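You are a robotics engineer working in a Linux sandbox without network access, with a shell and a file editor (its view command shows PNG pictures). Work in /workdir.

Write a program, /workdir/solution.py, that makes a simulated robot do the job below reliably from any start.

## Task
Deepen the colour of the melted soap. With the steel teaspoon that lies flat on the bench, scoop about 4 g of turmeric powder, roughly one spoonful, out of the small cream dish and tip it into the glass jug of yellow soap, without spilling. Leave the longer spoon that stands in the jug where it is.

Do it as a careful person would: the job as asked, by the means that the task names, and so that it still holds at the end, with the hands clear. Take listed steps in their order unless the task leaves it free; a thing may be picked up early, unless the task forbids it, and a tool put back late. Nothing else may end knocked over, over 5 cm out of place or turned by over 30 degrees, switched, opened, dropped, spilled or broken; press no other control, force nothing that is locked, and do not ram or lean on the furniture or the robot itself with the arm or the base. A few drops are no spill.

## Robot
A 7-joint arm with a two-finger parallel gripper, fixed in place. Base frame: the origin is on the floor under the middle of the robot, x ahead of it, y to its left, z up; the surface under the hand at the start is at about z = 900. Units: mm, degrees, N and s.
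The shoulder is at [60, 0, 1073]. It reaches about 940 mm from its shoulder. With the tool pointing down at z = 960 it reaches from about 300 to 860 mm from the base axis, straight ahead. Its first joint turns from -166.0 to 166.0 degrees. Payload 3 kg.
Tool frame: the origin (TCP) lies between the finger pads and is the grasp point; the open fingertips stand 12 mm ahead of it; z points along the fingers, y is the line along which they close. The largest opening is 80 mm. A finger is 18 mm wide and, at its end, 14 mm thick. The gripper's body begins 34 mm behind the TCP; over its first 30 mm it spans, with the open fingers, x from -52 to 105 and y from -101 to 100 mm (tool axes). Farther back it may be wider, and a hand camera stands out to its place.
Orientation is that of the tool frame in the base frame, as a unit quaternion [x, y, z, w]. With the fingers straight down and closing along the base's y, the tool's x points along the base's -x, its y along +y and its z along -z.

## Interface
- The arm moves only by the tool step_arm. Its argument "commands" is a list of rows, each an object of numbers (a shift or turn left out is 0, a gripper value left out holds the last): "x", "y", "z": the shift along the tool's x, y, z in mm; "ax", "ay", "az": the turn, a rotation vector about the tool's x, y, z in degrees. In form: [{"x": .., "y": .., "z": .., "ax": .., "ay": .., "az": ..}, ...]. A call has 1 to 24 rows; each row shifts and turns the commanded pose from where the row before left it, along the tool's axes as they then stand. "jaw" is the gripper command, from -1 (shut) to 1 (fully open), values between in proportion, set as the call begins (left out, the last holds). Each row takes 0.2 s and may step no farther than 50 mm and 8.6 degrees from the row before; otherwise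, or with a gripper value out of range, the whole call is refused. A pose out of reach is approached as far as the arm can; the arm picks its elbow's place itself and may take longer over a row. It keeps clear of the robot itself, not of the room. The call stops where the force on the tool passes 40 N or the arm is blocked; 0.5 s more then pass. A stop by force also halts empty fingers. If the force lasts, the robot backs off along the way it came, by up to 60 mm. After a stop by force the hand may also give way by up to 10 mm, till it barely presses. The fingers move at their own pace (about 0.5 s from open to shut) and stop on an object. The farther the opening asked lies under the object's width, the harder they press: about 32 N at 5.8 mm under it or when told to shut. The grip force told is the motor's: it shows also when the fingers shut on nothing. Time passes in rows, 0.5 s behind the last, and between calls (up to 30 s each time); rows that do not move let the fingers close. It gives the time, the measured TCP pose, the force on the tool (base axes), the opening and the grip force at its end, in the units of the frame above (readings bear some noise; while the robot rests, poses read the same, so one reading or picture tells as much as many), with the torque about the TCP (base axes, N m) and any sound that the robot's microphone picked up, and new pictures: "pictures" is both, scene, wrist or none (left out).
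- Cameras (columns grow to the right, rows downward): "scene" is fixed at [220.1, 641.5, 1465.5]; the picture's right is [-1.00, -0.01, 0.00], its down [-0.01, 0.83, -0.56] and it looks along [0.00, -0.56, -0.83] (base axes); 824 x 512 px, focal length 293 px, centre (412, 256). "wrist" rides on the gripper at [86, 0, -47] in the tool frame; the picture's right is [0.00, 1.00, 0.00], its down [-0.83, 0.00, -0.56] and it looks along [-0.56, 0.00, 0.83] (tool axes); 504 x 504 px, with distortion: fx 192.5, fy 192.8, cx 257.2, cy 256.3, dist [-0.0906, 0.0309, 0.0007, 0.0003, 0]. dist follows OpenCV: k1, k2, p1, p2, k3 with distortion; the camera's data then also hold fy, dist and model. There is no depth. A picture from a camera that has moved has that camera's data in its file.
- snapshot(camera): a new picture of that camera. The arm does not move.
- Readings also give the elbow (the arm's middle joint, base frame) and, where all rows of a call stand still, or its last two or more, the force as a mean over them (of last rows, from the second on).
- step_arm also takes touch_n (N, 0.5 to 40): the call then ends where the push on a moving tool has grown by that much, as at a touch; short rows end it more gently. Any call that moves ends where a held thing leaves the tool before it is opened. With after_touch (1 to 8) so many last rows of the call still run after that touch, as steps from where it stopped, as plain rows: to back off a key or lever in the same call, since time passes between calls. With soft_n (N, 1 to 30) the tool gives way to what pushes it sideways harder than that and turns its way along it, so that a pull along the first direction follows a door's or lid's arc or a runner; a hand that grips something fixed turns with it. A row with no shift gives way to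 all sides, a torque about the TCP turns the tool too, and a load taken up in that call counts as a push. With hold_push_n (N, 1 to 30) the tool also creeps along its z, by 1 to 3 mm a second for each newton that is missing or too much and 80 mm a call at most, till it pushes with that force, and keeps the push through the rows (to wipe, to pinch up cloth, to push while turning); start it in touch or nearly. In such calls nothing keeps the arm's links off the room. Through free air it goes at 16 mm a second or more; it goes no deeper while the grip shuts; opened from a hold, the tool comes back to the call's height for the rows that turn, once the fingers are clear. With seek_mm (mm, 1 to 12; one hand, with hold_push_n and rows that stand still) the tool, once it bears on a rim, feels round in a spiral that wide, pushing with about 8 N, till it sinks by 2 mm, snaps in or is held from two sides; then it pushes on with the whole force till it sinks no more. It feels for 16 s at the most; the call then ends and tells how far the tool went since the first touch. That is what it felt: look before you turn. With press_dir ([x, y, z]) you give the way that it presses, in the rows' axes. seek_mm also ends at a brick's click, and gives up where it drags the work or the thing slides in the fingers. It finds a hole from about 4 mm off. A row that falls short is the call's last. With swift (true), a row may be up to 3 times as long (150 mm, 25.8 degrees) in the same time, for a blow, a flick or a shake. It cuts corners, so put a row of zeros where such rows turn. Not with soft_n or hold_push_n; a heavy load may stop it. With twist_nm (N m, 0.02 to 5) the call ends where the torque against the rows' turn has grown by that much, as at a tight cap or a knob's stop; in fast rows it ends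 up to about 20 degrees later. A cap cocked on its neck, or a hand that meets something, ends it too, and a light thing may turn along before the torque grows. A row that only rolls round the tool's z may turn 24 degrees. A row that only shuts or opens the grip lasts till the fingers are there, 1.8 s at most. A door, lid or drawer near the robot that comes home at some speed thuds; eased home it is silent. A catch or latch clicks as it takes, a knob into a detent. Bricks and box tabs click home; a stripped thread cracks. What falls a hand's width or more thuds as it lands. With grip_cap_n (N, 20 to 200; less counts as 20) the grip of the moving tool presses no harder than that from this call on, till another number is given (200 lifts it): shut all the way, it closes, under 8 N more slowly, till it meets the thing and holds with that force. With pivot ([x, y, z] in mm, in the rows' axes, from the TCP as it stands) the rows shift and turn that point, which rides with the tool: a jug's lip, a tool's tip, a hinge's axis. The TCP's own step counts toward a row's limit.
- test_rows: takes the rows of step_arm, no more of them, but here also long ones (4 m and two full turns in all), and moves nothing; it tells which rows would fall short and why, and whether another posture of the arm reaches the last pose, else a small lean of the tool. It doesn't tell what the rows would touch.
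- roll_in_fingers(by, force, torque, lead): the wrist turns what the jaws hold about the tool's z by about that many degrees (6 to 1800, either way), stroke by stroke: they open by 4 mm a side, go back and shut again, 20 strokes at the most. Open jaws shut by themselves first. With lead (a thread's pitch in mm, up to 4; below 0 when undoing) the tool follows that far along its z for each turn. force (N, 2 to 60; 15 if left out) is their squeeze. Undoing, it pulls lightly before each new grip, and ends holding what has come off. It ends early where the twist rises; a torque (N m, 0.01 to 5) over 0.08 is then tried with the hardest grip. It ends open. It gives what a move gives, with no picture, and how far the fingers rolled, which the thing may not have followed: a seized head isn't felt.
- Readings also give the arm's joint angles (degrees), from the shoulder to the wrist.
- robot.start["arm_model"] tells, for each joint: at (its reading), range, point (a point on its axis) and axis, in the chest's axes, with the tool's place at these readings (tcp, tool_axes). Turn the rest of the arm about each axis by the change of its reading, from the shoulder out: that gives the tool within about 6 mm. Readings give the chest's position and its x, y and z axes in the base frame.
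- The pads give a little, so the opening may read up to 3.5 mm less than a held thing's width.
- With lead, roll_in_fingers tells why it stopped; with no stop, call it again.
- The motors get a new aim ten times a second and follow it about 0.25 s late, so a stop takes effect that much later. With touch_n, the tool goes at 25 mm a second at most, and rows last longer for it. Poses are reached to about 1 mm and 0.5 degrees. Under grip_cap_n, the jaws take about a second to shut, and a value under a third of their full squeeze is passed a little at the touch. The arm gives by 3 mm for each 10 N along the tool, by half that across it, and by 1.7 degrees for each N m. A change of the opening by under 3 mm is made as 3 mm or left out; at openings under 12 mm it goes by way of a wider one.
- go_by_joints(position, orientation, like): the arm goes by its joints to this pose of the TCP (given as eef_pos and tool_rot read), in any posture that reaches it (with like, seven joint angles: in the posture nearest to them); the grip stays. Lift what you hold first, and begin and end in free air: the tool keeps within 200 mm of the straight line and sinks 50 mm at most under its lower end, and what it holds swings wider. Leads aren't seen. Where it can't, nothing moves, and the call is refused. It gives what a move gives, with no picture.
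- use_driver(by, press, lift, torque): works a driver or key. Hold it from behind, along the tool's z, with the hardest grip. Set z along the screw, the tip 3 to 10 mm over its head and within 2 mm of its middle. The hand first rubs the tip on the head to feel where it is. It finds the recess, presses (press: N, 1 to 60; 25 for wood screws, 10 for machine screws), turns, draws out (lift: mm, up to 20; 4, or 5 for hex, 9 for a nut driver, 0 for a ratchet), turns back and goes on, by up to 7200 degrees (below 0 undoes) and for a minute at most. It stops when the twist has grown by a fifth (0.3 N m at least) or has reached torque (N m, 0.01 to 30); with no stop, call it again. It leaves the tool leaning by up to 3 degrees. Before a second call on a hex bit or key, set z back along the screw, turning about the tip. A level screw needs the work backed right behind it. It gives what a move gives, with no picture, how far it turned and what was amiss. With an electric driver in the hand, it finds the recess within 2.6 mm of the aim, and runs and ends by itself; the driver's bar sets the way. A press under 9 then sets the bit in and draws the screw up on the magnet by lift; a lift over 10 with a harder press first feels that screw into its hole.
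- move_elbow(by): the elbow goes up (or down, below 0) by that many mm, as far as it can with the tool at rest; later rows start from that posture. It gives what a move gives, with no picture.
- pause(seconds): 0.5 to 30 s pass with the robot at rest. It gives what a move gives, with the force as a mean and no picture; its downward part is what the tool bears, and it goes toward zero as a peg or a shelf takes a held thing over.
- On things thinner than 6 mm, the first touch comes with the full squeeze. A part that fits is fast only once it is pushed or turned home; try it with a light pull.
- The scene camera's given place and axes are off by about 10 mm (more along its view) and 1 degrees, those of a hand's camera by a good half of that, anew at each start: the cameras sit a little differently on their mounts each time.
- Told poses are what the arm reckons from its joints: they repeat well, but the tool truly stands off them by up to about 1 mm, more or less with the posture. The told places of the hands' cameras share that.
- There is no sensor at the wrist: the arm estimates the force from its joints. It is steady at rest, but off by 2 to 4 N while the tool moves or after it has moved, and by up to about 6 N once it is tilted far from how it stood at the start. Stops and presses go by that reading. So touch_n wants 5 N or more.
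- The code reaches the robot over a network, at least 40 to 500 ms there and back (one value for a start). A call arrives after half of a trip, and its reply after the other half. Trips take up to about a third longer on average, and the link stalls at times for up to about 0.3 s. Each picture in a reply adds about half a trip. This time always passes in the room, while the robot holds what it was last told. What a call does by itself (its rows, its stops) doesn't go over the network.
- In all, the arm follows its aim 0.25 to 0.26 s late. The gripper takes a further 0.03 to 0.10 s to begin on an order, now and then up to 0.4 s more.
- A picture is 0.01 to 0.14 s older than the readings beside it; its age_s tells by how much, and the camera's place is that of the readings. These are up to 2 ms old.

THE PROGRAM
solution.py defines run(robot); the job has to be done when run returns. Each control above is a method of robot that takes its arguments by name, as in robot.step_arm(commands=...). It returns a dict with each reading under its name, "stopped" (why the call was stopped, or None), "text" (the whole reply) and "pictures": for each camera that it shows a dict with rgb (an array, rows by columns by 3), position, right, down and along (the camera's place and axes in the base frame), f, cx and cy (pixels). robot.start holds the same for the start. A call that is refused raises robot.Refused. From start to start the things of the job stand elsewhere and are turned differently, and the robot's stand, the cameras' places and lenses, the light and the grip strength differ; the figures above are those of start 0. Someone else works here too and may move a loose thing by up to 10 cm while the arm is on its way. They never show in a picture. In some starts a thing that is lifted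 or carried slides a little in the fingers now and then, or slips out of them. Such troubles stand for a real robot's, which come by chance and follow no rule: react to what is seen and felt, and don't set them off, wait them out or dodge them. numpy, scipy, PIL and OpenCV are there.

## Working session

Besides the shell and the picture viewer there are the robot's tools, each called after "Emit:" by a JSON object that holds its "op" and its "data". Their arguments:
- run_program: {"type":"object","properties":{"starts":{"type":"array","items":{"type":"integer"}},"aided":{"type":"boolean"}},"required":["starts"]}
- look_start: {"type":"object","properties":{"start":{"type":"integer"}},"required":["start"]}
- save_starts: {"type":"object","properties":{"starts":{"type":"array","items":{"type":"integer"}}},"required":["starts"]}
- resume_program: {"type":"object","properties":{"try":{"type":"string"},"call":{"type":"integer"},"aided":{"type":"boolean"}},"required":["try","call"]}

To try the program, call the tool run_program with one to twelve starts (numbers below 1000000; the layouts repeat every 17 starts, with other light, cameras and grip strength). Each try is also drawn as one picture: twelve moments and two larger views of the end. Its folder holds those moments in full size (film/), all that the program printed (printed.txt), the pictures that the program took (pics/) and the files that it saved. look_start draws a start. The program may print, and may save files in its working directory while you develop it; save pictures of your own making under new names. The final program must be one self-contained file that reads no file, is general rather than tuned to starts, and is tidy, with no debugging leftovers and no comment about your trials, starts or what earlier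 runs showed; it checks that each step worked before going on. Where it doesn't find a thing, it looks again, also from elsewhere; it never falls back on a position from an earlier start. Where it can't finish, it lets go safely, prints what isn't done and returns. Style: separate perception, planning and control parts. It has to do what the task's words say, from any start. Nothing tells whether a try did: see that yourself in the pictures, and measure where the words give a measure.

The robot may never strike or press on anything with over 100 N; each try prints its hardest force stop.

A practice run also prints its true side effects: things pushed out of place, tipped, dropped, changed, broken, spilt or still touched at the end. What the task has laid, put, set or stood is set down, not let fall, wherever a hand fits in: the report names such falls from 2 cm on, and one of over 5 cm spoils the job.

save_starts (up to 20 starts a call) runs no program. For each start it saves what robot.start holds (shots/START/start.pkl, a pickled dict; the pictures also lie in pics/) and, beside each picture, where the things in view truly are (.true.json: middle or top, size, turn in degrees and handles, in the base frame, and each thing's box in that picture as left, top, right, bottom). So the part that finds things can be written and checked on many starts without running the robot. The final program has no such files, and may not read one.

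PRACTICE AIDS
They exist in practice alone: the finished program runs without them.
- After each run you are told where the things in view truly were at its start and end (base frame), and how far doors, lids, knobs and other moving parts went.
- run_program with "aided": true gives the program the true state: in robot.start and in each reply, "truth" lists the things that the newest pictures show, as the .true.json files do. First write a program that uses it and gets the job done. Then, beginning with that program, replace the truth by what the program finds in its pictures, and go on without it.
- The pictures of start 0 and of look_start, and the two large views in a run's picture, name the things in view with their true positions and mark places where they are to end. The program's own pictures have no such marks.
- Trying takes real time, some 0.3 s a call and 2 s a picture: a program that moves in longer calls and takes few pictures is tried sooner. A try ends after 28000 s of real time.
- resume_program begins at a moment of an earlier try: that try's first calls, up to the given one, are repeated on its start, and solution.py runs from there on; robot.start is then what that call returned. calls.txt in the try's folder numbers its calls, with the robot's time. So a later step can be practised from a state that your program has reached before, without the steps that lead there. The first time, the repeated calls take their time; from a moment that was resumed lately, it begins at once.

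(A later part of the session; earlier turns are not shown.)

```bash
cd /workdir && cat parts/g_arm.py parts/h_job.py parts/i_run.py
```

```text
# ----------------------------------------------------------------- control

class Arm:
    """Moves the hand along poses in the base frame and checks that it got there."""
    MOST_ROWS = 24
    HELD_OPENING = (4.0, 10.0)

    def __init__(self, robot):
        self.robot, self.reading = robot, robot.start
        self.aim = self.hand
        self.mount = CameraMount()
        self.holding = False

    @property
    def hand(self):
        return pose(self.reading["eef_pos"], Rotation.from_quat(self.reading["tool_rot"]).as_matrix())

    @property
    def opening(self):
        return self.reading["opening"]

    @property
    def twist(self):
        """The hand's turn against the arm, on the side of the wrist's range where it now is."""
        by_joint = 180 - self.reading["joint angles"][6]
        return by_joint + wrap(twist_of(self.aim) - by_joint)

    def look(self):
        return View(self.robot.snapshot(camera="wrist")["pictures"]["wrist"], self.hand, self.mount)

    def _commands(self, poses):
        steps = [inv(a) @ b for a, b in zip([self.aim] + poses, poses)]
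        return [dict(zip(("x", "y", "z", "ax", "ay", "az"), map(float, (*step[:3, 3], *rotation_vector(step[:3, :3])))))
                for step in steps]

    def can_follow(self, poses):
        return "fall short" not in self.robot.test_rows(commands=self._commands(poses))["text"]

    def step(self, poses, **options):
        """One row for each pose; True if the hand came to the last of them unhindered."""
        self.reading = self.robot.step_arm(commands=self._commands(poses), **options)
        arrived = (not self.reading["stopped"] and distance(self.hand, poses[-1]) < 4
                   and angle_between(self.hand, poses[-1]) < 3)
        self.aim = poses[-1].copy() if arrived else self.hand
        if self.holding and self.opening < 1:
            self.holding = False
            raise Dropped
        return arrived

    def follow(self, poses, pace=45.0, turn_pace=8.0, **options):
        """Through the poses at so many mm and degrees a row, starting and ending gently."""
        poses = [self.aim] + list(poses)
        run = np.cumsum([0] + [max(distance(a, b) / pace, angle_between(a, b) / turn_pace, 1e-6)
                               for a, b in zip(poses, poses[1:])])
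        calls = int(np.ceil(run[-1] / (self.MOST_ROWS - 2)))
        count = int(np.ceil(run[-1] / calls)) + 2
        speeds = np.minimum(np.minimum(np.arange(1, count + 1), np.arange(count, 0, -1)), 3)
        for call in range(calls):
            marks = (call + np.cumsum(speeds) / speeds.sum()) / calls * run[-1]
            legs = np.minimum(np.searchsorted(run, marks, "right"), len(run) - 1) - 1
            rows = [blend(poses[leg], poses[leg + 1], (mark - run[leg]) / (run[leg + 1] - run[leg]))
                    for leg, mark in zip(legs, marks)]
            if not self.step(rows, **options):
                return False
        return True

    def settle(self):
        """Count the hand's steady lag behind its aim into the next move."""
        self.aim[:3, 3] += 0.6 * (self.hand[:3, 3] - self.aim[:3, 3])

    def set_opening(self, opening):
        self.step([self.aim], jaw=opening / 40 - 1)

    def grip(self):
        """Shut the fingers; True if they hold the handle by its edges."""
        self.set_opening(0)
        self.holding = self.HELD_OPENING[0] < self.opening < self.HELD_OPENING[1]
        return self.holding

    def release(self):
        self.holding = False
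        self.set_opening(GRIP_OPENING)

    def rise(self, height, pace=25.0):
        """Straight up till the TCP is that high over the bench."""
        lift = BENCH_Z + height - self.aim[2, 3]
        return lift < 1 or self.follow([raised(self.aim, lift)], pace)

    def lower_to(self, goal, pace=5.0, leeway=3.0):
        """Slowly to the goal, stopping at a touch; True if the hand is there or all but there."""
        if self.follow([goal], pace, touch_n=8):
            return True
        there = distance(self.hand, goal) < leeway
        self.follow([raised(self.aim, 1.0)], pace)
        return there


class Job:
    """The steps of the job, each checked before the next."""
    # Places to look from: azimuth, distance from the shoulder, twist, height.
    STATIONS = [(15, 540, 180), (50, 540, 180), (85, 540, 180), (60, 520, 275, 240)]
    FURTHER_STATIONS = [(60, 700, 230, 260), (100, 560, 270), (50, 380, 250), (-20, 540, 180),
                        (-55, 540, 180), (125, 540, 180)]
    LEVEL_ROLL = 8.0
    # Shares of the bowl that look yellow with about 3.3 g and about 4.8 g on it, and when it is empty.
    FULL_SHARES = (0.75, 0.99)
    EMPTY_SHARE = 0.04

    def __init__(self, robot):
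        self.arm = Arm(robot)
        self.scene = self.lying = self.home = self.place = self.hold = None
        self.touched = self.loaded = self.poured = self.returned = False
        self.strokes, self.deeper = 0, 0.0
        self.views, self.remarks = [], []

    # Getting about

    def reach(self, poses, *paces, **options):
        """Move through the poses; False if the arm fell short of them."""
        arrived = self.arm.follow(poses, *paces, **options)
        if self.arm.reading["stopped"]:
            raise GiveUp("the arm met something on its way")
        self.arm.settle()
        return arrived

    def move(self, poses, *paces):
        if not self.reach(poses, *paces):
            raise GiveUp("the arm fell short")

    def travel(self, goal, then=(), paces=(), stay_up=False):
        """Go to the goal, or over it, by the best route from which the arm can also go on through then."""
        for _ in range(3):
            options = routes(self.arm.aim, self.arm.twist, goal, self.scene, self.hold if self.arm.holding else None)
            poses = next((poses for poses in options
                          if self.arm.can_follow(poses[:-1:4] + [goal, *then, poses[-2]])), None)
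            if poses is None:
                break
            if self.reach(poses[:-1] if stay_up else poses, *paces):
                return True
        return False

    # Looking round

    def look_from(self, station):
        """The view from a station, as a list that is empty if the arm cannot get there."""
        return [self.arm.look()] if self.travel(survey_pose(*station)) else []

    def survey(self):
        """Calibrate the hand camera and find the teaspoon, the dish and the jug."""
        views = self.views = [view for station in self.STATIONS for view in self.look_from(station)]
        for station in self.FURTHER_STATIONS + [None]:
            self.arm.mount.calibrate(views)
            found = {"teaspoon": find_spoon(views), DISH.name: find_vessel(views, DISH), JUG.name: find_vessel(views, JUG)}
            missing = [name for name, place in found.items() if place is None]
            if not missing:
                break
            if station is None:
                raise GiveUp("I could not find the " + " or the ".join(missing))
            views += self.look_from(station)
        self.lying, dish, jug = found.values()
        self.scene = Scene(dish, jug, find_stirrer(views, jug), HeightMap(views))

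    def search(self, name, find):
        """Look for a thing from higher up, then from the stations, the nearest first."""
        self.arm.rise(SAFE_HEIGHT + 50)
        place = find([self.arm.look()])
        here = azimuth(self.arm.hand[:3, 3])
        for station in sorted(self.STATIONS + self.FURTHER_STATIONS, key=lambda station: abs(station[0] - here)):
            if place is None:
                place = find(self.look_from(station))
        if place is None:
            raise GiveUp(f"I could not find the {name} again")
        return place

    # Taking the teaspoon

    def locate_spoon(self, views):
        return find_spoon(views) or (find_spoon(views, self.scene.dish) if self.touched else None)

    def hover_over_spoon(self, leans):
        """Come high over the handle; returns the first of the leans at which the hand can grip it."""
        for lean in leans:
            grasp = grasp_pose(self.lying, lean)
            if (self.scene.clearance([grasp], hand_points(GRIP_OPENING)) > 1
                    and self.travel(raised(grasp, 30), [grasp], stay_up=True)):
                return lean
        raise GiveUp("the hand cannot get at the teaspoon")

    def spoon_lies_there(self, view, leeway):
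        """Find the spoon anew; True if it is within so many mm and degrees of where it was thought to be."""
        expected, seen = self.lying, self.locate_spoon([view])
        self.lying = seen or self.search("teaspoon", self.locate_spoon)
        return bool(seen) and seen.is_near(expected, leeway, leeway)

    def approach_spoon(self, leans):
        """Bring the open fingers just over the handle, looking twice on the way; returns the grasp."""
        for _ in range(6):
            lean = self.hover_over_spoon(leans)
            far = self.arm.look()
            if not self.spoon_lies_there(far, 25):
                continue
            self.reach([raised(grasp_pose(self.lying, lean), 30)], 30, touch_n=15)
            near = self.arm.look()
            if self.spoon_lies_there(near, 18 if self.lying.in_dish else 6):
                self.arm.mount.calibrate(self.views + [far, near], first_scale=2)
                self.lying, _ = refine_spoon([far, near], self.lying)
                return grasp_pose(self.lying, lean)
        raise GiveUp("the teaspoon does not stay in its place")

    def level_spoon(self):
        """A light touch on the handle's flat end makes a spoon that lies rocked over lie level."""
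        press = press_pose(self.lying)
        if self.reach([raised(press, 30)], 20):
            self.arm.set_opening(0)
            self.reach([raised(press, 10)], 10)
            self.arm.lower_to(press, 1.5)
            self.reach([raised(self.arm.aim, 5)], 1.5)
            self.arm.rise(LOW_HEIGHT)
            self.arm.release()

    def pick_up(self):
        """Grip the handle and lift it; after two misses at one lean of the hand, the next lean comes first."""
        self.returned = False
        self.arm.release()
        for misses in range(6):
            for presses in range(3):
                grasp = self.approach_spoon(np.roll(GRIP_LEANS, -(misses // 2)))
                if not self.touched:
                    self.home = self.place = Lying(*self.lying[:3])
                if presses == 2 or not self.LEVEL_ROLL < abs(self.lying.roll) < 90:
                    break
                self.level_spoon()
            if self.arm.lower_to(grasp) and self.arm.grip():
                self.hold, self.touched, self.loaded = inv(grasp) @ self.lying.level.pose, True, self.lying.in_dish
                self.reach([raised(grasp, 35)], 12)
                return
            self.arm.release()
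        raise GiveUp("I could not pick up the teaspoon")

    def turn_over(self):
        """Lay a spoon that was found face down on its back again."""
        work = self.go_to_work(turn_over_options(self.scene, self.lying), TURN_OVER[0], TURN_OVER[1:])
        self.move(work.along(TURN_OVER[1:4]), 20, 6)
        self.reach(work.along(TURN_OVER[4:]), 8, 4)
        self.arm.release()
        self.arm.rise(120)

    # Scooping and tipping

    def go_to_work(self, options, hover, way, paces=()):
        """Hover at the best of the options along whose way the arm can go."""
        for work in options:
            if self.travel(work.at(*hover), work.along(way), paces):
                return work
        raise GiveUp("the arm cannot work there")

    def sight(self, vessel, view):
        """Centre of a vessel under the hand, if need be from higher up or by a search."""
        def find(views):
            return find_vessel(views, vessel, self.hold)

        centre = find([view])
        if centre is None:
            hover = self.arm.aim.copy()
            self.reach([raised(hover, 70)], 20)
            centre = find([self.arm.look()])
            if centre is None:
                return self.search(vessel.name, find)
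            if norm(centre - transform(hover @ self.hold, Teaspoon.BOWL)[:2]) < 45:
                self.reach([hover], 20)
        return centre

    def check_hold(self, view):
        """Measure how the empty spoon sits in the fingers; True if the view shows that clearly."""
        hold, confirmed = measure_hold(view, self.hold)
        if confirmed > 0.7:
            self.hold = hold
        return confirmed > 0.7

    def hover_over_dish(self):
        """Come over the dish and measure where it stands; returns the heading for the stroke."""
        for _ in range(5):
            work = self.go_to_work(scoop_options(self.scene, self.hold), DISH_HOVER, STROKE[::2])
            view = self.arm.look()
            measured = self.check_hold(view)
            centre = self.sight(DISH, view)
            # Powder that has been dug into shows the centre only roughly.
            if not self.strokes or norm(centre - self.scene.dish) > 10:
                self.scene.dish = centre
            if norm(centre - work.aim) < 10 and distance(self.arm.hand, view.hand) < 5:
                if not measured or not hold_is_usable(self.hold):
                    raise BadHold
                return work.heading
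        raise GiveUp("the dish does not stay in its place")

    def stroke(self, heading):
        """Draw the spoon through the powder; returns the work and the share of the bowl that is covered."""
        self.move(SpoonWork(self.scene.dish, heading, self.hold).along(DISH_ENTRY), 15)
        self.hold = follow_slide(self.arm.look(), self.hold)
        work = SpoonWork(self.scene.dish, heading, self.hold)
        if distance(self.arm.aim, work.at(*STROKE[0])) > 2:
            self.move([work.at(*STROKE[0])], 10)
        self.strokes, self.loaded = self.strokes + 1, True
        if not self.arm.step(work.along(smooth_way(stroke_way(self.deeper), 24))):
            self.move([raised(self.arm.aim, 35)], 5)
        self.move([work.at(*LOAD_CHECK)], 8)
        return work, powder_share(self.arm.look(), self.hold)

    def scoop(self):
        """Take a spoonful; too small or too large a load goes back, and the next stroke goes deeper or less deep."""
        while self.strokes < 8:
            work, share = self.stroke(self.hover_over_dish())
            least, most = self.FULL_SHARES + np.array([-0.03, 0.02]) * max(self.strokes - 3, 0)
            if least < share < most:
                return
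            self.deeper = np.clip(self.deeper + (0.8 if share <= least else -1.2), -2.4, 2.4)
            self.tip_out(work, TIP_BACK)
            if self.strokes % 4 == 0:
                raise BadHold
        raise GiveUp("I could not get a spoonful out of the dish")

    def put_load_back(self):
        self.tip_out(self.go_to_work(scoop_options(self.scene, self.hold), LOAD_CHECK, TIP_BACK, GENTLE_PACES), TIP_BACK)

    def tip_out(self, work, way):
        """Tip the spoon along a way, shake it gently at its steepest and level it again."""
        self.move(work.along(smooth_way(way, 20)), 12, 5)
        self.loaded = False
        steepest = work.at(*way[-1])
        self.arm.step([raised(steepest, 6), steepest, raised(steepest, 6), steepest, steepest])
        self.move(work.along(way[::-1]), 20)

    def hover_over_jug(self):
        for _ in range(5):
            work = self.go_to_work(pour_options(self.scene, self.hold), JUG_HOVER, POUR[1:], GENTLE_PACES)
            view = self.arm.look()
            self.scene.jug = self.sight(JUG, view)
            if norm(pour_aim(self.scene) - work.aim) < 12 and distance(self.arm.hand, view.hand) < 5:
                return SpoonWork(pour_aim(self.scene), work.heading, self.hold)
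        raise GiveUp("the jug does not stay in its place")

    def pour(self):
        self.move([raised(self.arm.aim, JUG_HOVER[1] - LOAD_CHECK[1])], 20)
        work = self.hover_over_jug()
        self.poured = True
        for _ in range(3):
            self.tip_out(work, POUR)
            view = self.arm.look()
            self.check_hold(view)
            if powder_share(view, self.hold) < self.EMPTY_SHARE:
                return
        self.remarks.append("a little turmeric clings to the teaspoon")

    # Putting the teaspoon back

    def lay_down(self, for_good=True):
        """Set the spoon down at the first place from which it could also be taken again."""
        for self.place in islice(free_places(self.scene, self.home, self.hold, for_good), 30):
            rest = lay_down_pose(self.place, self.hold)
            if self.travel(raised(rest, 30), [rest, grasp_pose(self.place)]):
                self.check_hold(self.arm.look())
                if self.arm.lower_to(lay_down_pose(self.place, self.hold), leeway=10):
                    self.arm.release()
                    self.arm.rise(120)
                    return
        raise GiveUp("the hand cannot get at the teaspoon's place")

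    def spoon_is_home(self):
        self.lying = self.search("teaspoon", self.locate_spoon)
        return self.lying.is_near(self.place, 8, 10) or self.lying.is_near(self.home, 30, 20)

    # The whole job

    def use_spoon(self):
        """Pick the spoon up, do what is still to do with it and lay it down."""
        self.pick_up()
        if self.lying.face_down:
            self.turn_over()
            return
        if self.loaded:
            self.put_load_back()
        if not self.poured and hold_is_usable(self.hold):
            with suppress(BadHold):
                self.scoop()
                self.pour()
        self.lay_down(for_good=self.poured)

    def carry_out(self):
        self.survey()
        for _ in range(16):
            try:
                self.use_spoon()
            except Dropped:
                self.place = self.home
            self.returned = self.spoon_is_home()
            if self.loaded and not self.lying.in_dish:
                self.remarks.append("the teaspoon slipped while it was full, so turmeric may be spilt")
            self.loaded = False
            if self.returned and self.poured:
                return
        raise GiveUp("the teaspoon does not stay in the fingers")

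    def withdraw(self):
        """Leave things safe: turmeric back in the dish, the spoon on the bench, the hand clear."""
        failures = (GiveUp, Dropped, self.arm.robot.Refused)
        with suppress(*failures):
            if self.arm.holding and self.loaded:
                self.put_load_back()
        with suppress(*failures):
            if self.arm.holding:
                self.lay_down()
        with suppress(*failures):
            if self.arm.holding:
                self.arm.lower_to(raised(self.arm.aim, BENCH_Z + 15 - self.arm.aim[2, 3]))
                self.arm.release()
        with suppress(*failures):
            self.arm.rise(SAFE_HEIGHT + 50)


def run(robot):
    job = Job(robot)
    try:
        job.carry_out()
    except (GiveUp, robot.Refused) as reason:
        print(f"Stopped: {reason}.")
    job.withdraw()
    if not job.poured:
        print("Not done: no turmeric has gone into the jug.")
    if job.home is not None and not job.returned:
        print("Not done: the teaspoon may not be back in its place.")
    for remark in job.remarks:
        print(f"Note: {remark}.")
```

```bash
cd /workdir && ls runs | tail -8 && cat dbg.py e7.py rep.py && sed -n 1,200p runs/031*/printed.txt | cut -c1-220 | head -120
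```

```text
027_start214
027_start215
027_start218
027_start219
028_start217
029_start216
030_start212
031_start212


import pickle, builtins, traceback, time
np.set_printoptions(precision=1, suppress=True, linewidth=220)
_log = open('log.txt', 'w')
def L(*a): builtins.print(*a, file=_log, flush=True)
_n = [0]; _truth = {}
def _look(self):
    r = self.robot.snapshot(camera='wrist')
    import inspect
    tag = [f.function for f in inspect.stack()[1:4] if f.function[0] != '_'][0].replace('_', '')
    pickle.dump((self.reading, r), open(f'snap{_n[0]:02d}_{tag}.pkl', 'wb'))
    T = {t['name']: t for t in r.get('truth', [])}; _truth.update(T)
    L(f'  look {_n[0]} {tag}', *[(n[:5], T[n]['centre'], T[n]['yaw'], T[n]['tilt']) for n in ('teaspoon', 'small dish') if n in T]); _n[0] += 1
    return View(r['pictures']['wrist'], self.hand, self.mount)
Arm.look = _look
def _inhand(self):
    t = [t for t in self.reading.get('truth', []) if t['name'] == 'teaspoon']
    return f"in {transform(inv(self.hand), t[0]['centre'])}" if t and self.holding else ''
_step = Arm.step
def _stepd(self, poses, **o):
    try: return _step(self, poses, **o)
    finally:
        r = self.reading; bad = r['stopped'] or distance(self.hand, poses[-1]) > 4
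        L(f"   {'SHORT' if bad else 'step'} t{r['t']} n{len(poses)}", poses[-1][:3, 3], 'err', self.hand[:3, 3] - poses[-1][:3, 3], 'o', r['opening'], 'F', r['force'], _inhand(self), r['stopped'] or '', r['text'][-200:].replace('\n', ' ') if bad else '')
Arm.step = _stepd
def _wrap(owner, name, show):
    f = getattr(owner, name) if owner else globals()[name]
    def _g(*a, **k):
        try: r = f(*a, **k)
        except Exception as e: L(name, 'RAISED', repr(e)); raise
        L(name, show(r, *a)); return r
    setattr(owner, name, _g) if owner else globals().__setitem__(name, _g)
def _hs(h):
    D = inv(Lying().pose) @ grasp_pose(Lying()) @ h
    return f"tip {transform(D, Teaspoon.TIP) - Teaspoon.TIP} ypr {Rotation.from_matrix(D[:3, :3]).as_euler('ZYX', degrees=True)}"
_wrap(Job, 'survey', lambda r, s: f'spoon {np.array(s.lying[:4])} dish {s.scene.dish} jug {s.scene.jug} stir {s.scene.stirrer} mount {np.r_[s.arm.mount.offset[:3], np.degrees(s.arm.mount.offset[3:])]} {s.arm.mount.agreement:.2f}')
_wrap(Job, 'approach_spoon', lambda r, s, *a: f'{r is not None} {np.array(s.lying[:4])} mount {np.r_[s.arm.mount.offset[:3], np.degrees(s.arm.mount.offset[3:])]}')
for _m in ('level_spoon', 'turn_over', 'put_load_back', 'pick_up', 'scoop', 'pour', 'lay_down', 'spoon_is_home', 'search', 'sight'): _wrap(Job, _m, lambda r, s, *a: f'{np.array(r) if isinstance(r, tuple) else r}')
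_wrap(Job, 'go_to_work', lambda r, s, o, *a: f'twist {(r.heading - azimuth(r.aim)):.0f} of {[round(w.heading - azimuth(w.aim)) for w in o[:6]]}')
_wrap(None, 'measure_hold', lambda r, *a: f'{_hs(r[0])} q{r[1]:.2f}')
_wrap(None, 'follow_slide', lambda r, v, h: 'same' if r is h else _hs(r))
_wrap(None, 'powder_share', lambda r, *a: f'{r:.2f}')
_wrap(Arm, 'grip', lambda r, s: f'{r} {s.opening}')
def _can(self, poses):
    t = self.robot.test_rows(commands=self._commands(poses))["text"]
    if "fall short" in t: L('   NOGO', f'{len(poses)} twist {self.twist:.0f}->{twist_of(poses[-1]):.0f}', t[:400].replace('\n', ' '))
    return "fall short" not in t
Arm.can_follow = _can

_survey = Job.survey
def _s(self):
    f = find_spoon
    globals()['find_spoon'] = lambda views, dish=None: f(views, find_vessel(views, DISH))
    _survey(self)
    globals()['find_spoon'] = f
    self.touched = True
    self.home = self.place = Lying(338, 352, -149) if self.scene.dish[1] < 250 else Lying(234, 264, -24)
Job.survey = _s
import sys,re,glob
for d in sorted(glob.glob(f'runs/{sys.argv[1]}_start*'),key=lambda d:int(d.split('start')[1])):
    s=int(d.split('start')[1]); out=[]
    for l in open(d+'/log.txt'):
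        l=l.strip(); l=re.sub(r'\s+',' ',l).replace('[ ','[')
        if l.startswith('SHORT'): out.append('SLIP' if 'left the tool' in l else l[:75] if 'changed by as much' not in l else 'touch '+re.search(r'err \[.*?\]',l).group(0))
        elif 'RAISED' in l: out.append('' if 'Dropped' in l else l[:70])
        elif l.startswith('approach_spoon'): out.append('A'+(('+%.0f'%float(l.split(']')[0].split()[-1])) if 'True' in l else '-'))
        elif l.startswith('grip'): out.append('g'+l.split()[2])
        elif l.startswith('go_to_work'): out.append('tw'+l.split()[2])
        elif l.startswith('measure_hold'): out.append(l[17:].replace('ypr ',''))
        elif l.startswith('follow_slide'): out.append('' if 'same' in l else 'SLID'+l[16:])
        elif l.startswith('lay_down'): out.append('lay')
        elif l.startswith('powder_share'): out.append('p'+l.split()[1])
        elif l.startswith(('level','search','spoon_is','turn_over','put_load')): out.append(l.split()[0][:6]+('!' if 'False' in l else ''))
        elif l.startswith('survey'): out.append('agr'+l.split()[-1]+' st'+l.split('stir ')[1].split()[0])
        elif l.startswith('NOGO'): out.append('x')
        elif l.startswith('#'): out.append(l)
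    print(f'{s}(L{s%17})',re.sub(r'(x ){4,}',lambda m:'x*%d '%(len(m.group(0))//2),' '.join(o for o in out if o)))
Stopped: the arm fell short.
Not done: no turmeric has gone into the jug.
Not done: the teaspoon may not be back in its place.
```

```bash
cd /workdir && cat parts/b_view.py parts/d_spoon.py parts/c_vessel.py parts/e_room.py
```

```text
# -------------------------------------------------------------- perception

STEEL_GAP = 0.17


class View:
    """A picture of the hand camera, split into colour measures that ignore shade.

    warmth is red over blue and tint is green over both, each taken relative to
    the wood of the bench, so that the camera's colour cast drops out. colour is
    1 on wood and 0 on steel, however dark or bright its reflections are.
    """
    FINGER_ROW = 296
    HAND_ROW = 392

    def __init__(self, picture, hand, mount):
        self.hand, self.mount = hand, mount
        axes = np.column_stack([picture[key] for key in ("right", "down", "along")])
        self.told = pose(picture["position"], Rotation.from_matrix(axes).as_matrix())
        self.focal = np.array([picture["f"], picture.get("fy", picture["f"])])
        self.centre = np.array([picture["cx"], picture["cy"]])
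        self.distortion = np.array(picture.get("dist", np.zeros(5)), float)
        self.rgb = cv2.GaussianBlur(np.asarray(picture["rgb"], np.float32), (0, 0), 0.6)
        red, green, blue = np.moveaxis(np.log(self.rgb + 8), -1, 0)
        warmth, tint = red - blue, green - (red + blue) / 2
        bright = green > np.percentile(green, 60) - 0.35
        woody = bright & (np.abs(warmth - mount.wood_warmth(warmth[:self.FINGER_ROW][bright[:self.FINGER_ROW]])) < 0.08)
        if woody.sum() < 500:
            woody = bright
        self.warmth = warmth - np.median(warmth[woody])
        self.tint = tint - np.median(tint[woody])
        self.light = green - np.median(green[woody])
        self.glare = ndimage.binary_opening((self.rgb[..., 0] > 250) & (self.rgb[..., 2] < 243), iterations=2)
        paled = self.glare & (self.warmth < 0)
        self.warmth[paled] = self.tint[paled] = 0
        self.colour = np.exp(self.light) * (1 - np.exp(-self.warmth - STEEL_GAP)) / (1 - np.exp(-STEEL_GAP))
        self.wood = ((np.abs(smooth(self.warmth, 1) - 0.06) < 0.14)
                     & (np.abs(smooth(self.tint - 0.15 * self.warmth, 1.5)) < 0.03)
                     & (np.abs(self.light + 0.15) < 0.5))

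    @property
    def camera(self):
        return self.told @ self.mount.correction

    def project(self, points):
        """Pixels of base-frame points; those out of the lens's field go far off."""
        local = transform(inv(self.camera), points)
        depth = np.maximum(local[..., 2], 1e-3)
        x, y = local[..., 0] / depth, local[..., 1] / depth
        outside = x * x + y * y > 4
        x, y = np.where(outside, 9, x), np.where(outside, 9, y)
        k1, k2, p1, p2, k3 = self.distortion
        r2 = np.minimum(x * x + y * y, 4)
        gain = 1 + r2 * (k1 + r2 * (k2 + r2 * k3))
        bent = np.stack([x * gain + 2 * p1 * x * y + p2 * (r2 + 2 * x * x),
                         y * gain + 2 * p2 * x * y + p1 * (r2 + 2 * y * y)], -1)
        return bent * self.focal + self.centre

    def cast(self, pixels, height):
        """Where the rays of pixels meet the level plane that high over the bench."""
        lens = np.array([[self.focal[0], 0, self.centre[0]], [0, self.focal[1], self.centre[1]], [0, 0, 1]])
        flat = cv2.undistortPointsIter(np.asarray(pixels, float).reshape(-1, 1, 2), lens, self.distortion,
                                       None, None, (cv2.TERM_CRITERIA_COUNT, 15, 0))[:, 0]
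        camera = self.camera
        rays = np.column_stack([flat, np.ones(len(flat))]) @ camera[:3, :3].T
        drop = BENCH_Z + height - camera[2, 3]
        return camera[:2, 3] + rays[:, :2] * (drop / np.minimum(rays[:, 2:], -0.05))

    def shows(self, points, last_row=HAND_ROW, margin=3):
        column, row = np.moveaxis(self.project(points), -1, 0)
        return (column > margin) & (column < self.rgb.shape[1] - margin) & (row > margin) & (row < last_row)


def smooth(image, sigma):
    return cv2.GaussianBlur(np.asarray(image, np.float32), (0, 0), sigma)


def sample(image, pixels, outside=0.0):
    """Image values at fractional pixels."""
    return ndimage.map_coordinates(np.asarray(image, np.float32), [pixels[..., 1], pixels[..., 0]],
                                   order=1, cval=outside)


class BenchGrid:
    """Square cells over the part of the bench that the arm can reach."""
    LOW, HIGH = np.array([-500.0, -700.0]), np.array([1100.0, 1100.0])

    def __init__(self, cell, low=LOW, high=HIGH):
        self.cell, self.low = cell, np.asarray(low, float)
        self.x, self.y = np.meshgrid(np.arange(low[0], high[0], cell), np.arange(low[1], high[1], cell))

    def points(self, height=0.0):
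        return np.stack([self.x, self.y, np.full_like(self.x, BENCH_Z + height)], -1)

    def cells(self, xy):
        return (np.asarray(xy)[..., :2] - self.low) / self.cell

    def from_above(self, view, images, height=0.0, last_row=View.HAND_ROW):
        """Images of a view as if seen straight from above, zero where it shows nothing."""
        pixels = view.project(self.points(height)).astype(np.float32)
        return [cv2.remap(np.asarray(image[:last_row], np.float32), pixels, None, cv2.INTER_LINEAR)
                for image in images]


class CameraMount:
    """How the hand camera truly sits, found by making the wood grain agree between views."""
    PRIOR = np.array([6.0, 6.0, 6.0, 0.015, 0.015, 0.015])
    WARMTHS = np.arange(-0.6, 1.0, 0.01)
    SCALES = ((5.0, 8.0, 5), (4.0, 4.0, 4), (2.0, 2.0, 3))

    def __init__(self):
        self.offset = np.zeros(6)
        self.agreement = 0.0
        self.tally = np.zeros(len(self.WARMTHS) - 1)

    def wood_warmth(self, pixels):
        """Of the colours that fill much of the pictures so far, the wood is the warmest."""
        self.tally += np.histogram(pixels, self.WARMTHS)[0]
        density = ndimage.gaussian_filter1d(self.tally, 3, mode="constant")
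        peaks = (density == ndimage.maximum_filter1d(density, 5)) & (density > 0.35 * density.max())
        return self.WARMTHS[:-1][peaks][-1] + 0.015

    @property
    def correction(self):
        return pose(self.offset[:3], Rotation.from_rotvec(self.offset[3:]).as_matrix())

    def calibrate(self, views, first_scale=0):
        spots = np.array([view.camera[:2, 3] for view in views])
        for cell, blur, rounds in self.SCALES[first_scale:]:
            grid = BenchGrid(cell, spots.min(0) - 280, spots.max(0) + 280)
            for _ in range(rounds):
                self._improve(views, grid, blur / cell)

    def _improve(self, views, grid, blur):
        grain, weight = map(np.array, zip(*[self._grain(view, grid, blur) for view in views]))
        shared = weight.sum(0) >= 2
        if shared.sum() < 200:
            return
        points, weight = grid.points()[shared], weight[:, shared]
        slopes = np.array([self._slopes(view, image, grid.cell, shared, points)
                           for view, image in zip(views, grain)])
        grain = grain[:, shared]
        share = weight / weight.sum(0)
        misfit = grain - (share * grain).sum(0)
        slopes = slopes - (share[..., None] * slopes).sum(0)
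        spread = 1.48 * np.median(np.abs(misfit[weight > 0]))
        trust = weight / (1 + (misfit / (2 * spread)) ** 2) / (spread * 4 * blur) ** 2
        normal = np.einsum("vp,vpi,vpj->ij", trust, slopes, slopes, optimize=True)
        pull = np.einsum("vp,vpi,vp->i", trust, slopes, misfit, optimize=True)
        self.offset = self.offset - np.linalg.solve(normal + np.diag(self.PRIOR ** -2),
                                                    pull + self.offset * self.PRIOR ** -2)
        self.agreement = 1 - (weight * misfit ** 2 / (1 - share + 1e-6)).sum() / (weight * grain ** 2).sum()

    @staticmethod
    def _grain(view, grid, blur):
        """Band-passed warmth of the bare wood, and where it is valid."""
        bare = ndimage.binary_erosion(view.wood & ~view.glare, iterations=3)
        warmth, valid = grid.from_above(view, [view.warmth, bare], last_row=View.FINGER_ROW)
        valid = (valid > 0.99) & (np.hypot(grid.x - view.camera[0, 3], grid.y - view.camera[1, 3])
                                  < 1.4 * (view.camera[2, 3] - BENCH_Z))
        fine, wide = [smooth(warmth * valid, s) / np.maximum(smooth(valid, s), 1e-3) for s in (blur, 3 * blur)]
        return fine - wide, (smooth(valid, 2 * blur) > 0.93).astype(np.float32)

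    @staticmethod
    def _slopes(view, grain, cell, shared, points):
        """Change of the grain at each bench point for a small shift and turn of the camera."""
        camera = view.camera
        ray = points - camera[:3, 3]
        along_y, along_x = [slope[shared] for slope in np.gradient(grain, cell)]
        rise = -(along_x * ray[:, 0] + along_y * ray[:, 1]) / ray[:, 2]
        push = -np.column_stack([along_x, along_y, rise])
        return np.hstack([push @ camera[:3, :3], np.cross(ray, push) @ camera[:3, :3]])


class Teaspoon:
    """Shape of the teaspoon lying flat: origin on the bench under its middle, x towards the bowl."""
    # Along its length: x, half width, height of the edge.
    EDGE = np.array([
        (-69.5, 2.0, 2.0), (-66.3, 4.4, 1.8), (-59.5, 4.6, 1.5), (-49.5, 4.4, 1.7), (-34.5, 4.0, 3.7),
        (-20.0, 3.2, 7.0), (0.0, 2.3, 10.9), (15.0, 2.0, 12.9), (21.7, 2.3, 12.9), (26.7, 5.9, 12.4),
        (31.6, 10.3, 11.0), (37.6, 13.1, 9.8), (45.5, 14.4, 9.3), (54.4, 12.9, 9.5), (61.3, 10.3, 9.9),
        (66.3, 7.2, 10.3), (69.5, 3.2, 10.6)])
    TIP = np.array([70.0, 0.0, 10.0])
    BOWL = np.array([49.0, 0.0, 11.0])

    @classmethod
    def edge(cls, x, side):
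        """Points of the upper face at x; side runs from -1 on the right edge to 1 on the left."""
        width, height = PchipInterpolator(cls.EDGE[:, 0], cls.EDGE[:, 1:])(x).T
        return np.stack(np.broadcast_arrays(x, side * width, height), -1)

    @classmethod
    def outline(cls, face_down=False):
        """Evenly spaced points once round the edge; face down, the bowl looks narrower as its sides mirror the wood."""
        x = np.linspace(cls.EDGE[0, 0], cls.EDGE[-1, 0], 280)
        side = np.interp(x, (21, 25, 38, 50, 69), (1, 0.65, 0.76, 0.81, 0.6)) if face_down else np.ones_like(x)
        ring = np.vstack([cls.edge(x, -side), cls.edge(x, side)[::-1], cls.edge(x[:1], -1)])
        run = np.append(0, np.cumsum(norm(np.diff(ring, axis=0), axis=1)))
        return np.column_stack([np.interp(np.linspace(0, run[-1], 160, endpoint=False), run, axis) for axis in ring.T])


# Ways in which the teaspoon comes to rest: roll, dip and lift.
FLAT, FACE_DOWN, IN_DISH = (0.0, 0.0, 0.0), (180.0, 3.5, -1.5), (0.0, 13.0, 25.0)


class Lying(NamedTuple):
    """Where and how the teaspoon lies."""
    x: float = 0.0
    y: float = 0.0
    heading: float = 0.0
    roll: float = 0.0
    dip: float = 0.0
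    lift: float = 0.0

    @property
    def xy(self):
        return np.array(self[:2])

    @property
    def pose(self):
        return pose(on_bench(self.xy, 8 + self.lift), turn(self.heading, self.dip, self.roll)) @ pose((0, 0, -8))

    @property
    def level(self):
        return self._replace(roll=0.0)

    @property
    def face_down(self):
        return abs(self.roll) > 90

    @property
    def in_dish(self):
        return self.lift > 10

    def is_near(self, other, shift, angle):
        return (norm(self.xy - other.xy) < shift and abs(wrap(self.heading - other.heading)) < angle
                and (self.face_down, self.in_dish) == (other.face_down, other.in_dish))


def outward_normals(ring):
    """Normals of a closed line, whichever way round it runs."""
    tangent = np.roll(ring, -1, 0) - np.roll(ring, 1, 0)
    normals = tangent[:, 1::-1] * [1, -1] / (norm(tangent[:, :2], axis=1, keepdims=True) + 1e-9)
    return normals * np.sign((ring[:, :2] * tangent[:, 1::-1] * [1, -1]).sum())


def spot_spoons(view, dish=None):
    """Rough (score, x, y, heading) of the best matches of a steel spoon shape with bare wood around it.

    Given the dish's centre, it looks for a spoon whose bowl lies in the dish, by the handle alone.
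    """
    reach = 1.7 * (view.camera[2, 3] - BENCH_Z) + 80
    grid = BenchGrid(2.0, view.camera[:2, 3] - reach, view.camera[:2, 3] + reach)
    bare = view.wood.astype(np.float32)
    shade = smooth(view.light * bare, 6) / np.maximum(smooth(bare, 6), 1e-3)
    odd = np.maximum(-view.warmth / 0.12, (np.abs(view.light - shade) - 0.1) / 0.35)
    steel, bare = grid.from_above(view, [np.clip(odd, 0, 1) * (view.warmth < 0.1), bare], 8 if dish is None else 39)
    outline = Teaspoon.outline()
    handle, halo = Teaspoon.edge(np.linspace(-64, 22, 20), 0), (outline[:, :2] + 8 * outward_normals(outline))[::3]
    if dish is None:
        parts = [handle, np.vstack([Teaspoon.edge(np.linspace(33, 64, 6), side) for side in (-0.6, 0, 0.6)]), halo]
        blobs = smooth(steel, 3) * np.minimum(smooth(bare, 16), 0.5)
        peaks = np.argwhere((blobs == cv2.dilate(blobs, np.ones((9, 9)))) & (blobs > 0.1))
        peaks = peaks[np.argsort(-blobs[tuple(peaks.T)])[:60], ::-1].astype(float)
    else:
        parts = [handle[:4], handle[4:12], halo[halo[:, 0] < -18]]
        peaks = grid.cells(dish) + np.mgrid[-9:10:3, -9:10:3].reshape(2, -1).T
    parts = [(part[:, :2] - Teaspoon.BOWL[:2]) / grid.cell for part in parts]

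    def rate(bowls, headings):
        turns = np.array([turn(heading)[:2, :2] for heading in headings])
        rear, front, around = [bowls[:, None, None] + np.einsum("hij,pj->hpi", turns, part) for part in parts]
        scores = np.sqrt(sample(steel, rear).mean(-1) * sample(steel, front).mean(-1)) * sample(bare, around).mean(-1) ** 2
        return scores.max(1), headings[scores.argmax(1)]

    if not len(peaks):
        return []
    shifts = np.mgrid[-3:4, -3:4].reshape(2, -1).T
    scores, headings = rate(peaks, np.arange(0, 360, 2))
    matches = []
    for index in np.argsort(-scores)[:8]:
        near, turned = rate(peaks[index] + shifts, headings[index] + np.arange(-10, 10.5))
        pick = near.argmax()
        bowl = grid.low + (peaks[index] + shifts[pick]) * grid.cell
        matches.append((near[pick], *(bowl - Teaspoon.BOWL[0] * direction(turned[pick])), turned[pick]))
    return sorted((match for match in matches if match[0] > 0.5), reverse=True)[:4]


def measure_edges(view, points, reach):
    """For a spoon outline: pixels of the nearest steel edges, their normals and their clarity."""
    pixels = view.project(points)
    normals = outward_normals(pixels)
    steps = np.arange(-reach - 2, reach + 2.01, 0.25)
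    profile = sample(np.minimum(view.colour, 6), pixels[:, None] + steps[:, None] * normals[:, None])
    rise = ndimage.gaussian_filter1d(profile, 2.5, axis=1, order=1, mode="nearest") * 4
    best = (rise * np.exp(-0.5 * (steps / reach) ** 2))[:, 4:-4].argmax(1) + 4
    before, peak, after = [rise[np.arange(len(rise)), best + k] for k in (-1, 0, 1)]
    shift = steps[best] + 0.125 * np.clip((after - before) / np.maximum(2 * peak - before - after, 1e-6), -2, 2)
    return pixels + shift[:, None] * normals, normals, np.clip(peak / 0.2, 0, 1) * view.shows(points)


def fit_outline(views, outline, used, place, start, spread, reaches=(6, 4, 2.5, 2)):
    """Fit the values of place(view, values), the spoon's pose, so that the used points of its outline lie on edges.

    Returns the values and the share of those points that a clear edge confirms.
    """
    values = np.array(start, float)
    for reach in reaches:
        edges = [measure_edges(view, transform(place(view, values), outline), reach) for view in views]

        def gaps(trial):
            return np.array([((view.project(transform(place(view, trial), outline)) - pixels) * normals).sum(1)
                             for view, (pixels, normals, _) in zip(views, edges)])[:, used]

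        clarity = np.array([edge[2] for edge in edges])[:, used]
        values = least_squares(lambda trial: np.append(gaps(trial) * clarity, (trial - start) / spread),
                               values, loss="cauchy", f_scale=reach / 4, x_scale=spread).x
    return values, ((np.abs(gaps(values)) < 1.2) & (clarity > 0.4)).mean()


def find_spoon(views, dish=None):
    """How the teaspoon lies on the bench or, given the dish's centre, in the dish; from the best view, or None."""
    best, best_rating = None, 0.52
    for view in views:
        for (score, *place), rest in product(spot_spoons(view, dish), [FLAT, FACE_DOWN] if dish is None else [IN_DISH]):
            if score > best_rating:
                lying, confirmed = refine_spoon([view], Lying(*place, *rest))
                if score * confirmed > best_rating and abs(lying.roll - rest[0]) < 35:
                    best, best_rating = lying, score * confirmed
    return best


def refine_spoon(views, lying):
    """Fit the spoon as far as its way of resting leaves it free; in the dish only the handle counts."""
    outline = Teaspoon.outline(lying.face_down)
    spread = np.array([10, 10, 10, 1 if lying.face_down or lying.in_dish else 15, 1.5 if lying.in_dish else 0.01, 0.01])
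    values, confirmed = fit_outline(views, outline, outline[:, 0] < (-10 if lying.in_dish else 70),
                                    lambda view, values: Lying(*values).pose, lying, spread)
    return Lying(*values), confirmed


def slid(hold, values):
    """A hold after the spoon has shifted along its own axes and turned about the grip."""
    grip = Teaspoon.edge(np.clip(inv(hold)[:1, 3], -60, 20), 0)[0]
    return hold @ pose(grip + values[:3], turn(*values[3:])) @ pose(-grip)


def measure_hold(view, hold):
    """Pose of the held spoon in the tool frame, and the share of its outline that confirms it."""
    outline, spread = Teaspoon.outline(), np.array([6.0, 0.7, 1.0, 1.5, 6.0, 8.0])
    best = (None, -1.0)
    for slide, dip in [(0, 0)] + [(s, d) for s in (0, -7, 7, -14, 14) for d in (0, -10, 10, 22) if s or d]:
        guess = slid(hold, np.array([slide, 0, 0, 0, dip, 0.0]))
        values, confirmed = fit_outline([view], outline, outline[:, 0] > -5,
                                        lambda view, values: view.hand @ slid(guess, values),
                                        np.zeros(6), spread, (10, 6, 4, 2.5, 2))
        if confirmed > best[1]:
            best = (slid(guess, values), confirmed)
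        if confirmed > 0.8:
            break
    return best


def follow_slide(view, hold):
    """The hold, brought up to date if the spoon has clearly slid; this works against any background."""
    outline = Teaspoon.outline()
    slides = np.mgrid[-8:4.1:0.5, -2:10.1:0.5].reshape(2, -1).T
    holds = [slid(hold, np.array([along, 0, 0, 0, dip, 0])) for along, dip in slides]
    pixels = view.project([transform(view.hand @ trial, outline) for trial in holds])
    across = 1.2 * np.array([outward_normals(ring) for ring in pixels])
    steps = [sample(channel, pixels + across) - sample(channel, pixels - across)
             for channel in np.moveaxis(np.log(view.rgb + 20), -1, 0)]
    contrast = np.minimum(norm(steps, axis=0), 0.35)[:, outline[:, 0] > 5].mean(1)
    along, dip = slides[contrast.argmax()]
    return holds[contrast.argmax()] if contrast.max() > 0.27 and (dip >= 2 or along <= -2.5) else hold


def spoon_silhouette(view, spoon, grow=0.0):
    outline = Teaspoon.outline()
    outline[:, :2] += grow * outward_normals(outline)
    mask = np.zeros(view.wood.shape, np.uint8)
    cv2.fillPoly(mask, [view.project(transform(spoon, outline)).round().astype(np.int32)], 1)
    return mask > 0


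def powder_share(view, hold):
    """Share of the held spoon's bowl that is covered with turmeric."""
    x = np.linspace(30, 66, 19)
    points = np.vstack([Teaspoon.edge(x, side) for side in np.linspace(-0.85, 0.85, 11)])
    areas = np.tile(Teaspoon.edge(x, 1)[:, 1], 11)
    return np.average(sample(powder_mask(view), view.project(transform(view.hand @ hold, points))), weights=areas)


@dataclass(frozen=True)
class Vessel:
    """A round vessel: its contents show where their disc lies within the rim."""
    name: str
    level: float
    fill_radius: float
    height: float
    mouth_radius: float
    outer_radius: float
    contents: callable


def powder_mask(view):
    return view.warmth > 0.55


def soap_mask(view):
    pale_yellow = (smooth(view.tint, 0.8) > 0.055) & (view.warmth > 0.1) & (view.light > -0.6)
    return pale_yellow & ~ndimage.binary_dilation(view.warmth > 0.7, iterations=3)


DISH = Vessel("dish of turmeric", 21.2, 33.0, 32.0, 37.0, 41.0, powder_mask)
JUG = Vessel("jug of soap", 33.5, 66.2, 108.0, 74.0, 80.0, soap_mask)


@dataclass
class Sighting:
    centre: np.ndarray
    misfit: float
    coverage: float

    @property
    def quality(self):
        return self.coverage / (0.5 + self.misfit)


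def convex_outline(blob, view):
    """Pixels round the convex hull of a blob, without those that the frame or the hand cuts off."""
    contour = np.vstack(cv2.findContours(blob.astype(np.uint8), cv2.RETR_EXTERNAL, cv2.CHAIN_APPROX_NONE)[0])
    hull = cv2.convexHull(contour)
    pixels = contour[:, 0].astype(float)
    pixels = pixels[[cv2.pointPolygonTest(hull, tuple(pixel), True) < 1.2 for pixel in pixels]]
    outward = pixels - pixels.mean(0)
    pixels += 0.5 * outward / (norm(outward, axis=1, keepdims=True) + 1e-6)
    return pixels[(pixels.min(1) > 2) & (pixels[:, 0] < view.rgb.shape[1] - 3) & (pixels[:, 1] < View.HAND_ROW - 3)]


def fit_vessel(view, vessel, blob, hidden, most_misfit):
    """Place a vessel so that its contents would have the outline of the blob."""
    outline = convex_outline(blob, view)
    outline = outline[sample(ndimage.binary_dilation(hidden, iterations=3), outline) == 0]
    if len(outline) < 25:
        return None
    low, high = view.cast(outline, vessel.level), view.cast(outline, vessel.height)
    if not 0.8 < np.ptp(low, axis=0).max() / vessel.fill_radius < 2.8:
        return None

    def gaps(centre):
        return np.maximum(norm(low - centre, axis=1) - vessel.fill_radius,
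                          norm(high - centre, axis=1) - vessel.mouth_radius)

    fit = least_squares(gaps, (low.mean(0) + high.mean(0)) / 2, loss="cauchy")
    ring = np.array([direction(angle) for angle in range(0, 360, 15)])
    inside = np.concatenate([fit.x + ring * vessel.fill_radius * share for share in (0.3, 0.6, 0.85)])
    pixels = view.project([on_bench(xy, vessel.level) for xy in inside])
    open_to_view = norm(view.cast(pixels, vessel.height) - fit.x, axis=1) < vessel.mouth_radius - 2
    coverage = (sample(blob | hidden, pixels) * open_to_view).mean()
    filled = coverage / max(open_to_view.mean(), 1e-3)
    misfit = np.percentile(np.abs(fit.fun), 70) * 40 / vessel.mouth_radius
    return Sighting(fit.x, misfit, coverage) if filled > 0.6 and coverage > 0.25 and misfit < most_misfit else None


def sight_vessel(view, vessel, hold=None):
    """The most convincing appearance of a vessel in one view, looking past a held spoon, or None."""
    hidden = np.zeros(view.wood.shape, bool) if hold is None else spoon_silhouette(view, view.hand @ hold, 2)
    mask = ndimage.binary_opening(vessel.contents(view)) & ~hidden
    mask[View.HAND_ROW:] = hidden[View.FINGER_ROW:] = False
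    sightings = []
    for bridge in (1, 9):
        labels, _ = ndimage.label(ndimage.binary_dilation(mask | hidden, iterations=bridge))
        sizes = np.bincount(labels[mask], minlength=1)
        sightings += [fit_vessel(view, vessel, mask & (labels == label), hidden, 1.6 if hold is None else 3.5)
                      for label in np.flatnonzero(sizes > 120)]
    return max(filter(None, sightings), key=lambda sighting: sighting.quality, default=None)


def find_vessel(views, vessel, hold=None):
    """Centre of a vessel from the view that shows it best, or None."""
    sightings = list(filter(None, (sight_vessel(view, vessel, hold) for view in views)))
    return max(sightings, key=lambda sighting: sighting.quality).centre if sightings else None


def find_stirrer(views, jug):
    """Bearing from the jug's centre of the long spoon that leans on its rim."""
    bearings = np.arange(0, 360, 3)
    along = np.linspace(0, 1, 16)[:, None]
    scores = np.zeros(len(bearings))
    for view in views:
        for index, angle in enumerate(bearings):
            line = on_bench(jug + 15 * direction(angle), 45) + along * np.append(55 * direction(angle), 62)
            side = np.append(9 * direction(angle + 90), 0)
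            if view.shows(line).all():
                for image in (view.light, view.warmth):
                    middle, left, right = [sample(image, view.project(line + k * side)) for k in (0, 1, -1)]
                    scores[index] += np.minimum(np.minimum(abs(middle - left), abs(middle - right)), 0.3).mean()
    return bearings[ndimage.gaussian_filter1d(scores, 1, mode="wrap").argmax()]


class HeightMap:
    """How high things may stand on the bench: space is free where a view saw bare wood through it."""
    LEVELS = np.arange(0, 286, 15)

    def __init__(self, views):
        self.grid = BenchGrid(10.0)
        self.top = np.full(self.grid.x.shape, 300.0)
        self.bench = np.zeros(self.grid.x.shape, bool)
        woods = [ndimage.binary_opening(view.wood, iterations=3) for view in views]
        for view, wood in zip(views, woods):
            self.bench |= self.grid.from_above(view, [wood])[0] > 0.99
        self.room = ndimage.distance_transform_edt(ndimage.binary_closing(self.bench, iterations=2), self.grid.cell)
        floor = self._floor_in_front()
        self.top[floor] = 0
        for view, wood in zip(views, woods):
            for level in self.LEVELS[self.LEVELS < view.camera[2, 3] - BENCH_Z - 30]:
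                self._carve(view, wood, floor, level)

    def _floor_in_front(self):
        """Cells between the robot and the bench."""
        labels, _ = ndimage.label(ndimage.binary_opening(self.bench, iterations=2))
        cells = np.argwhere(labels == np.bincount(labels.ravel(), minlength=2)[1:].argmax() + 1)[:, ::-1]
        shoulder = self.grid.cells(SHOULDER)[None]
        hulls = [np.zeros(self.top.shape, np.uint8) for _ in range(2)]
        for hull, points in zip(hulls, (cells, np.vstack([cells, shoulder]))):
            if len(cells):
                cv2.fillConvexPoly(hull, cv2.convexHull(points.astype(np.int32)), 1)
        return ndimage.binary_dilation(ndimage.binary_opening(hulls[1] > hulls[0]), iterations=3)

    def _carve(self, view, wood, floor, level):
        eye, points = view.camera[:3, 3], self.grid.points(level)
        behind = eye + (points - eye) * (eye[2] - BENCH_Z) / (eye[2] - BENCH_Z - level)
        free = self.grid.from_above(view, [wood], level)[0] > 0.99
        free |= view.shows(points) & (sample(floor, self.grid.cells(behind)) > 0.99)
        self.top[free] = np.minimum(self.top[free], level)

    def room_at(self, points):
        """How far the bare bench reaches round each point."""
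        return sample(self.room, self.grid.cells(points))

    def tops_at(self, points, centre, radius):
        """Heights under the points, grown by a safety margin, with the thing at centre left out."""
        top = self.top * (np.hypot(self.grid.x - centre[0], self.grid.y - centre[1]) > radius)
        return sample(ndimage.maximum_filter(top, 3), self.grid.cells(points), 300.0)
```

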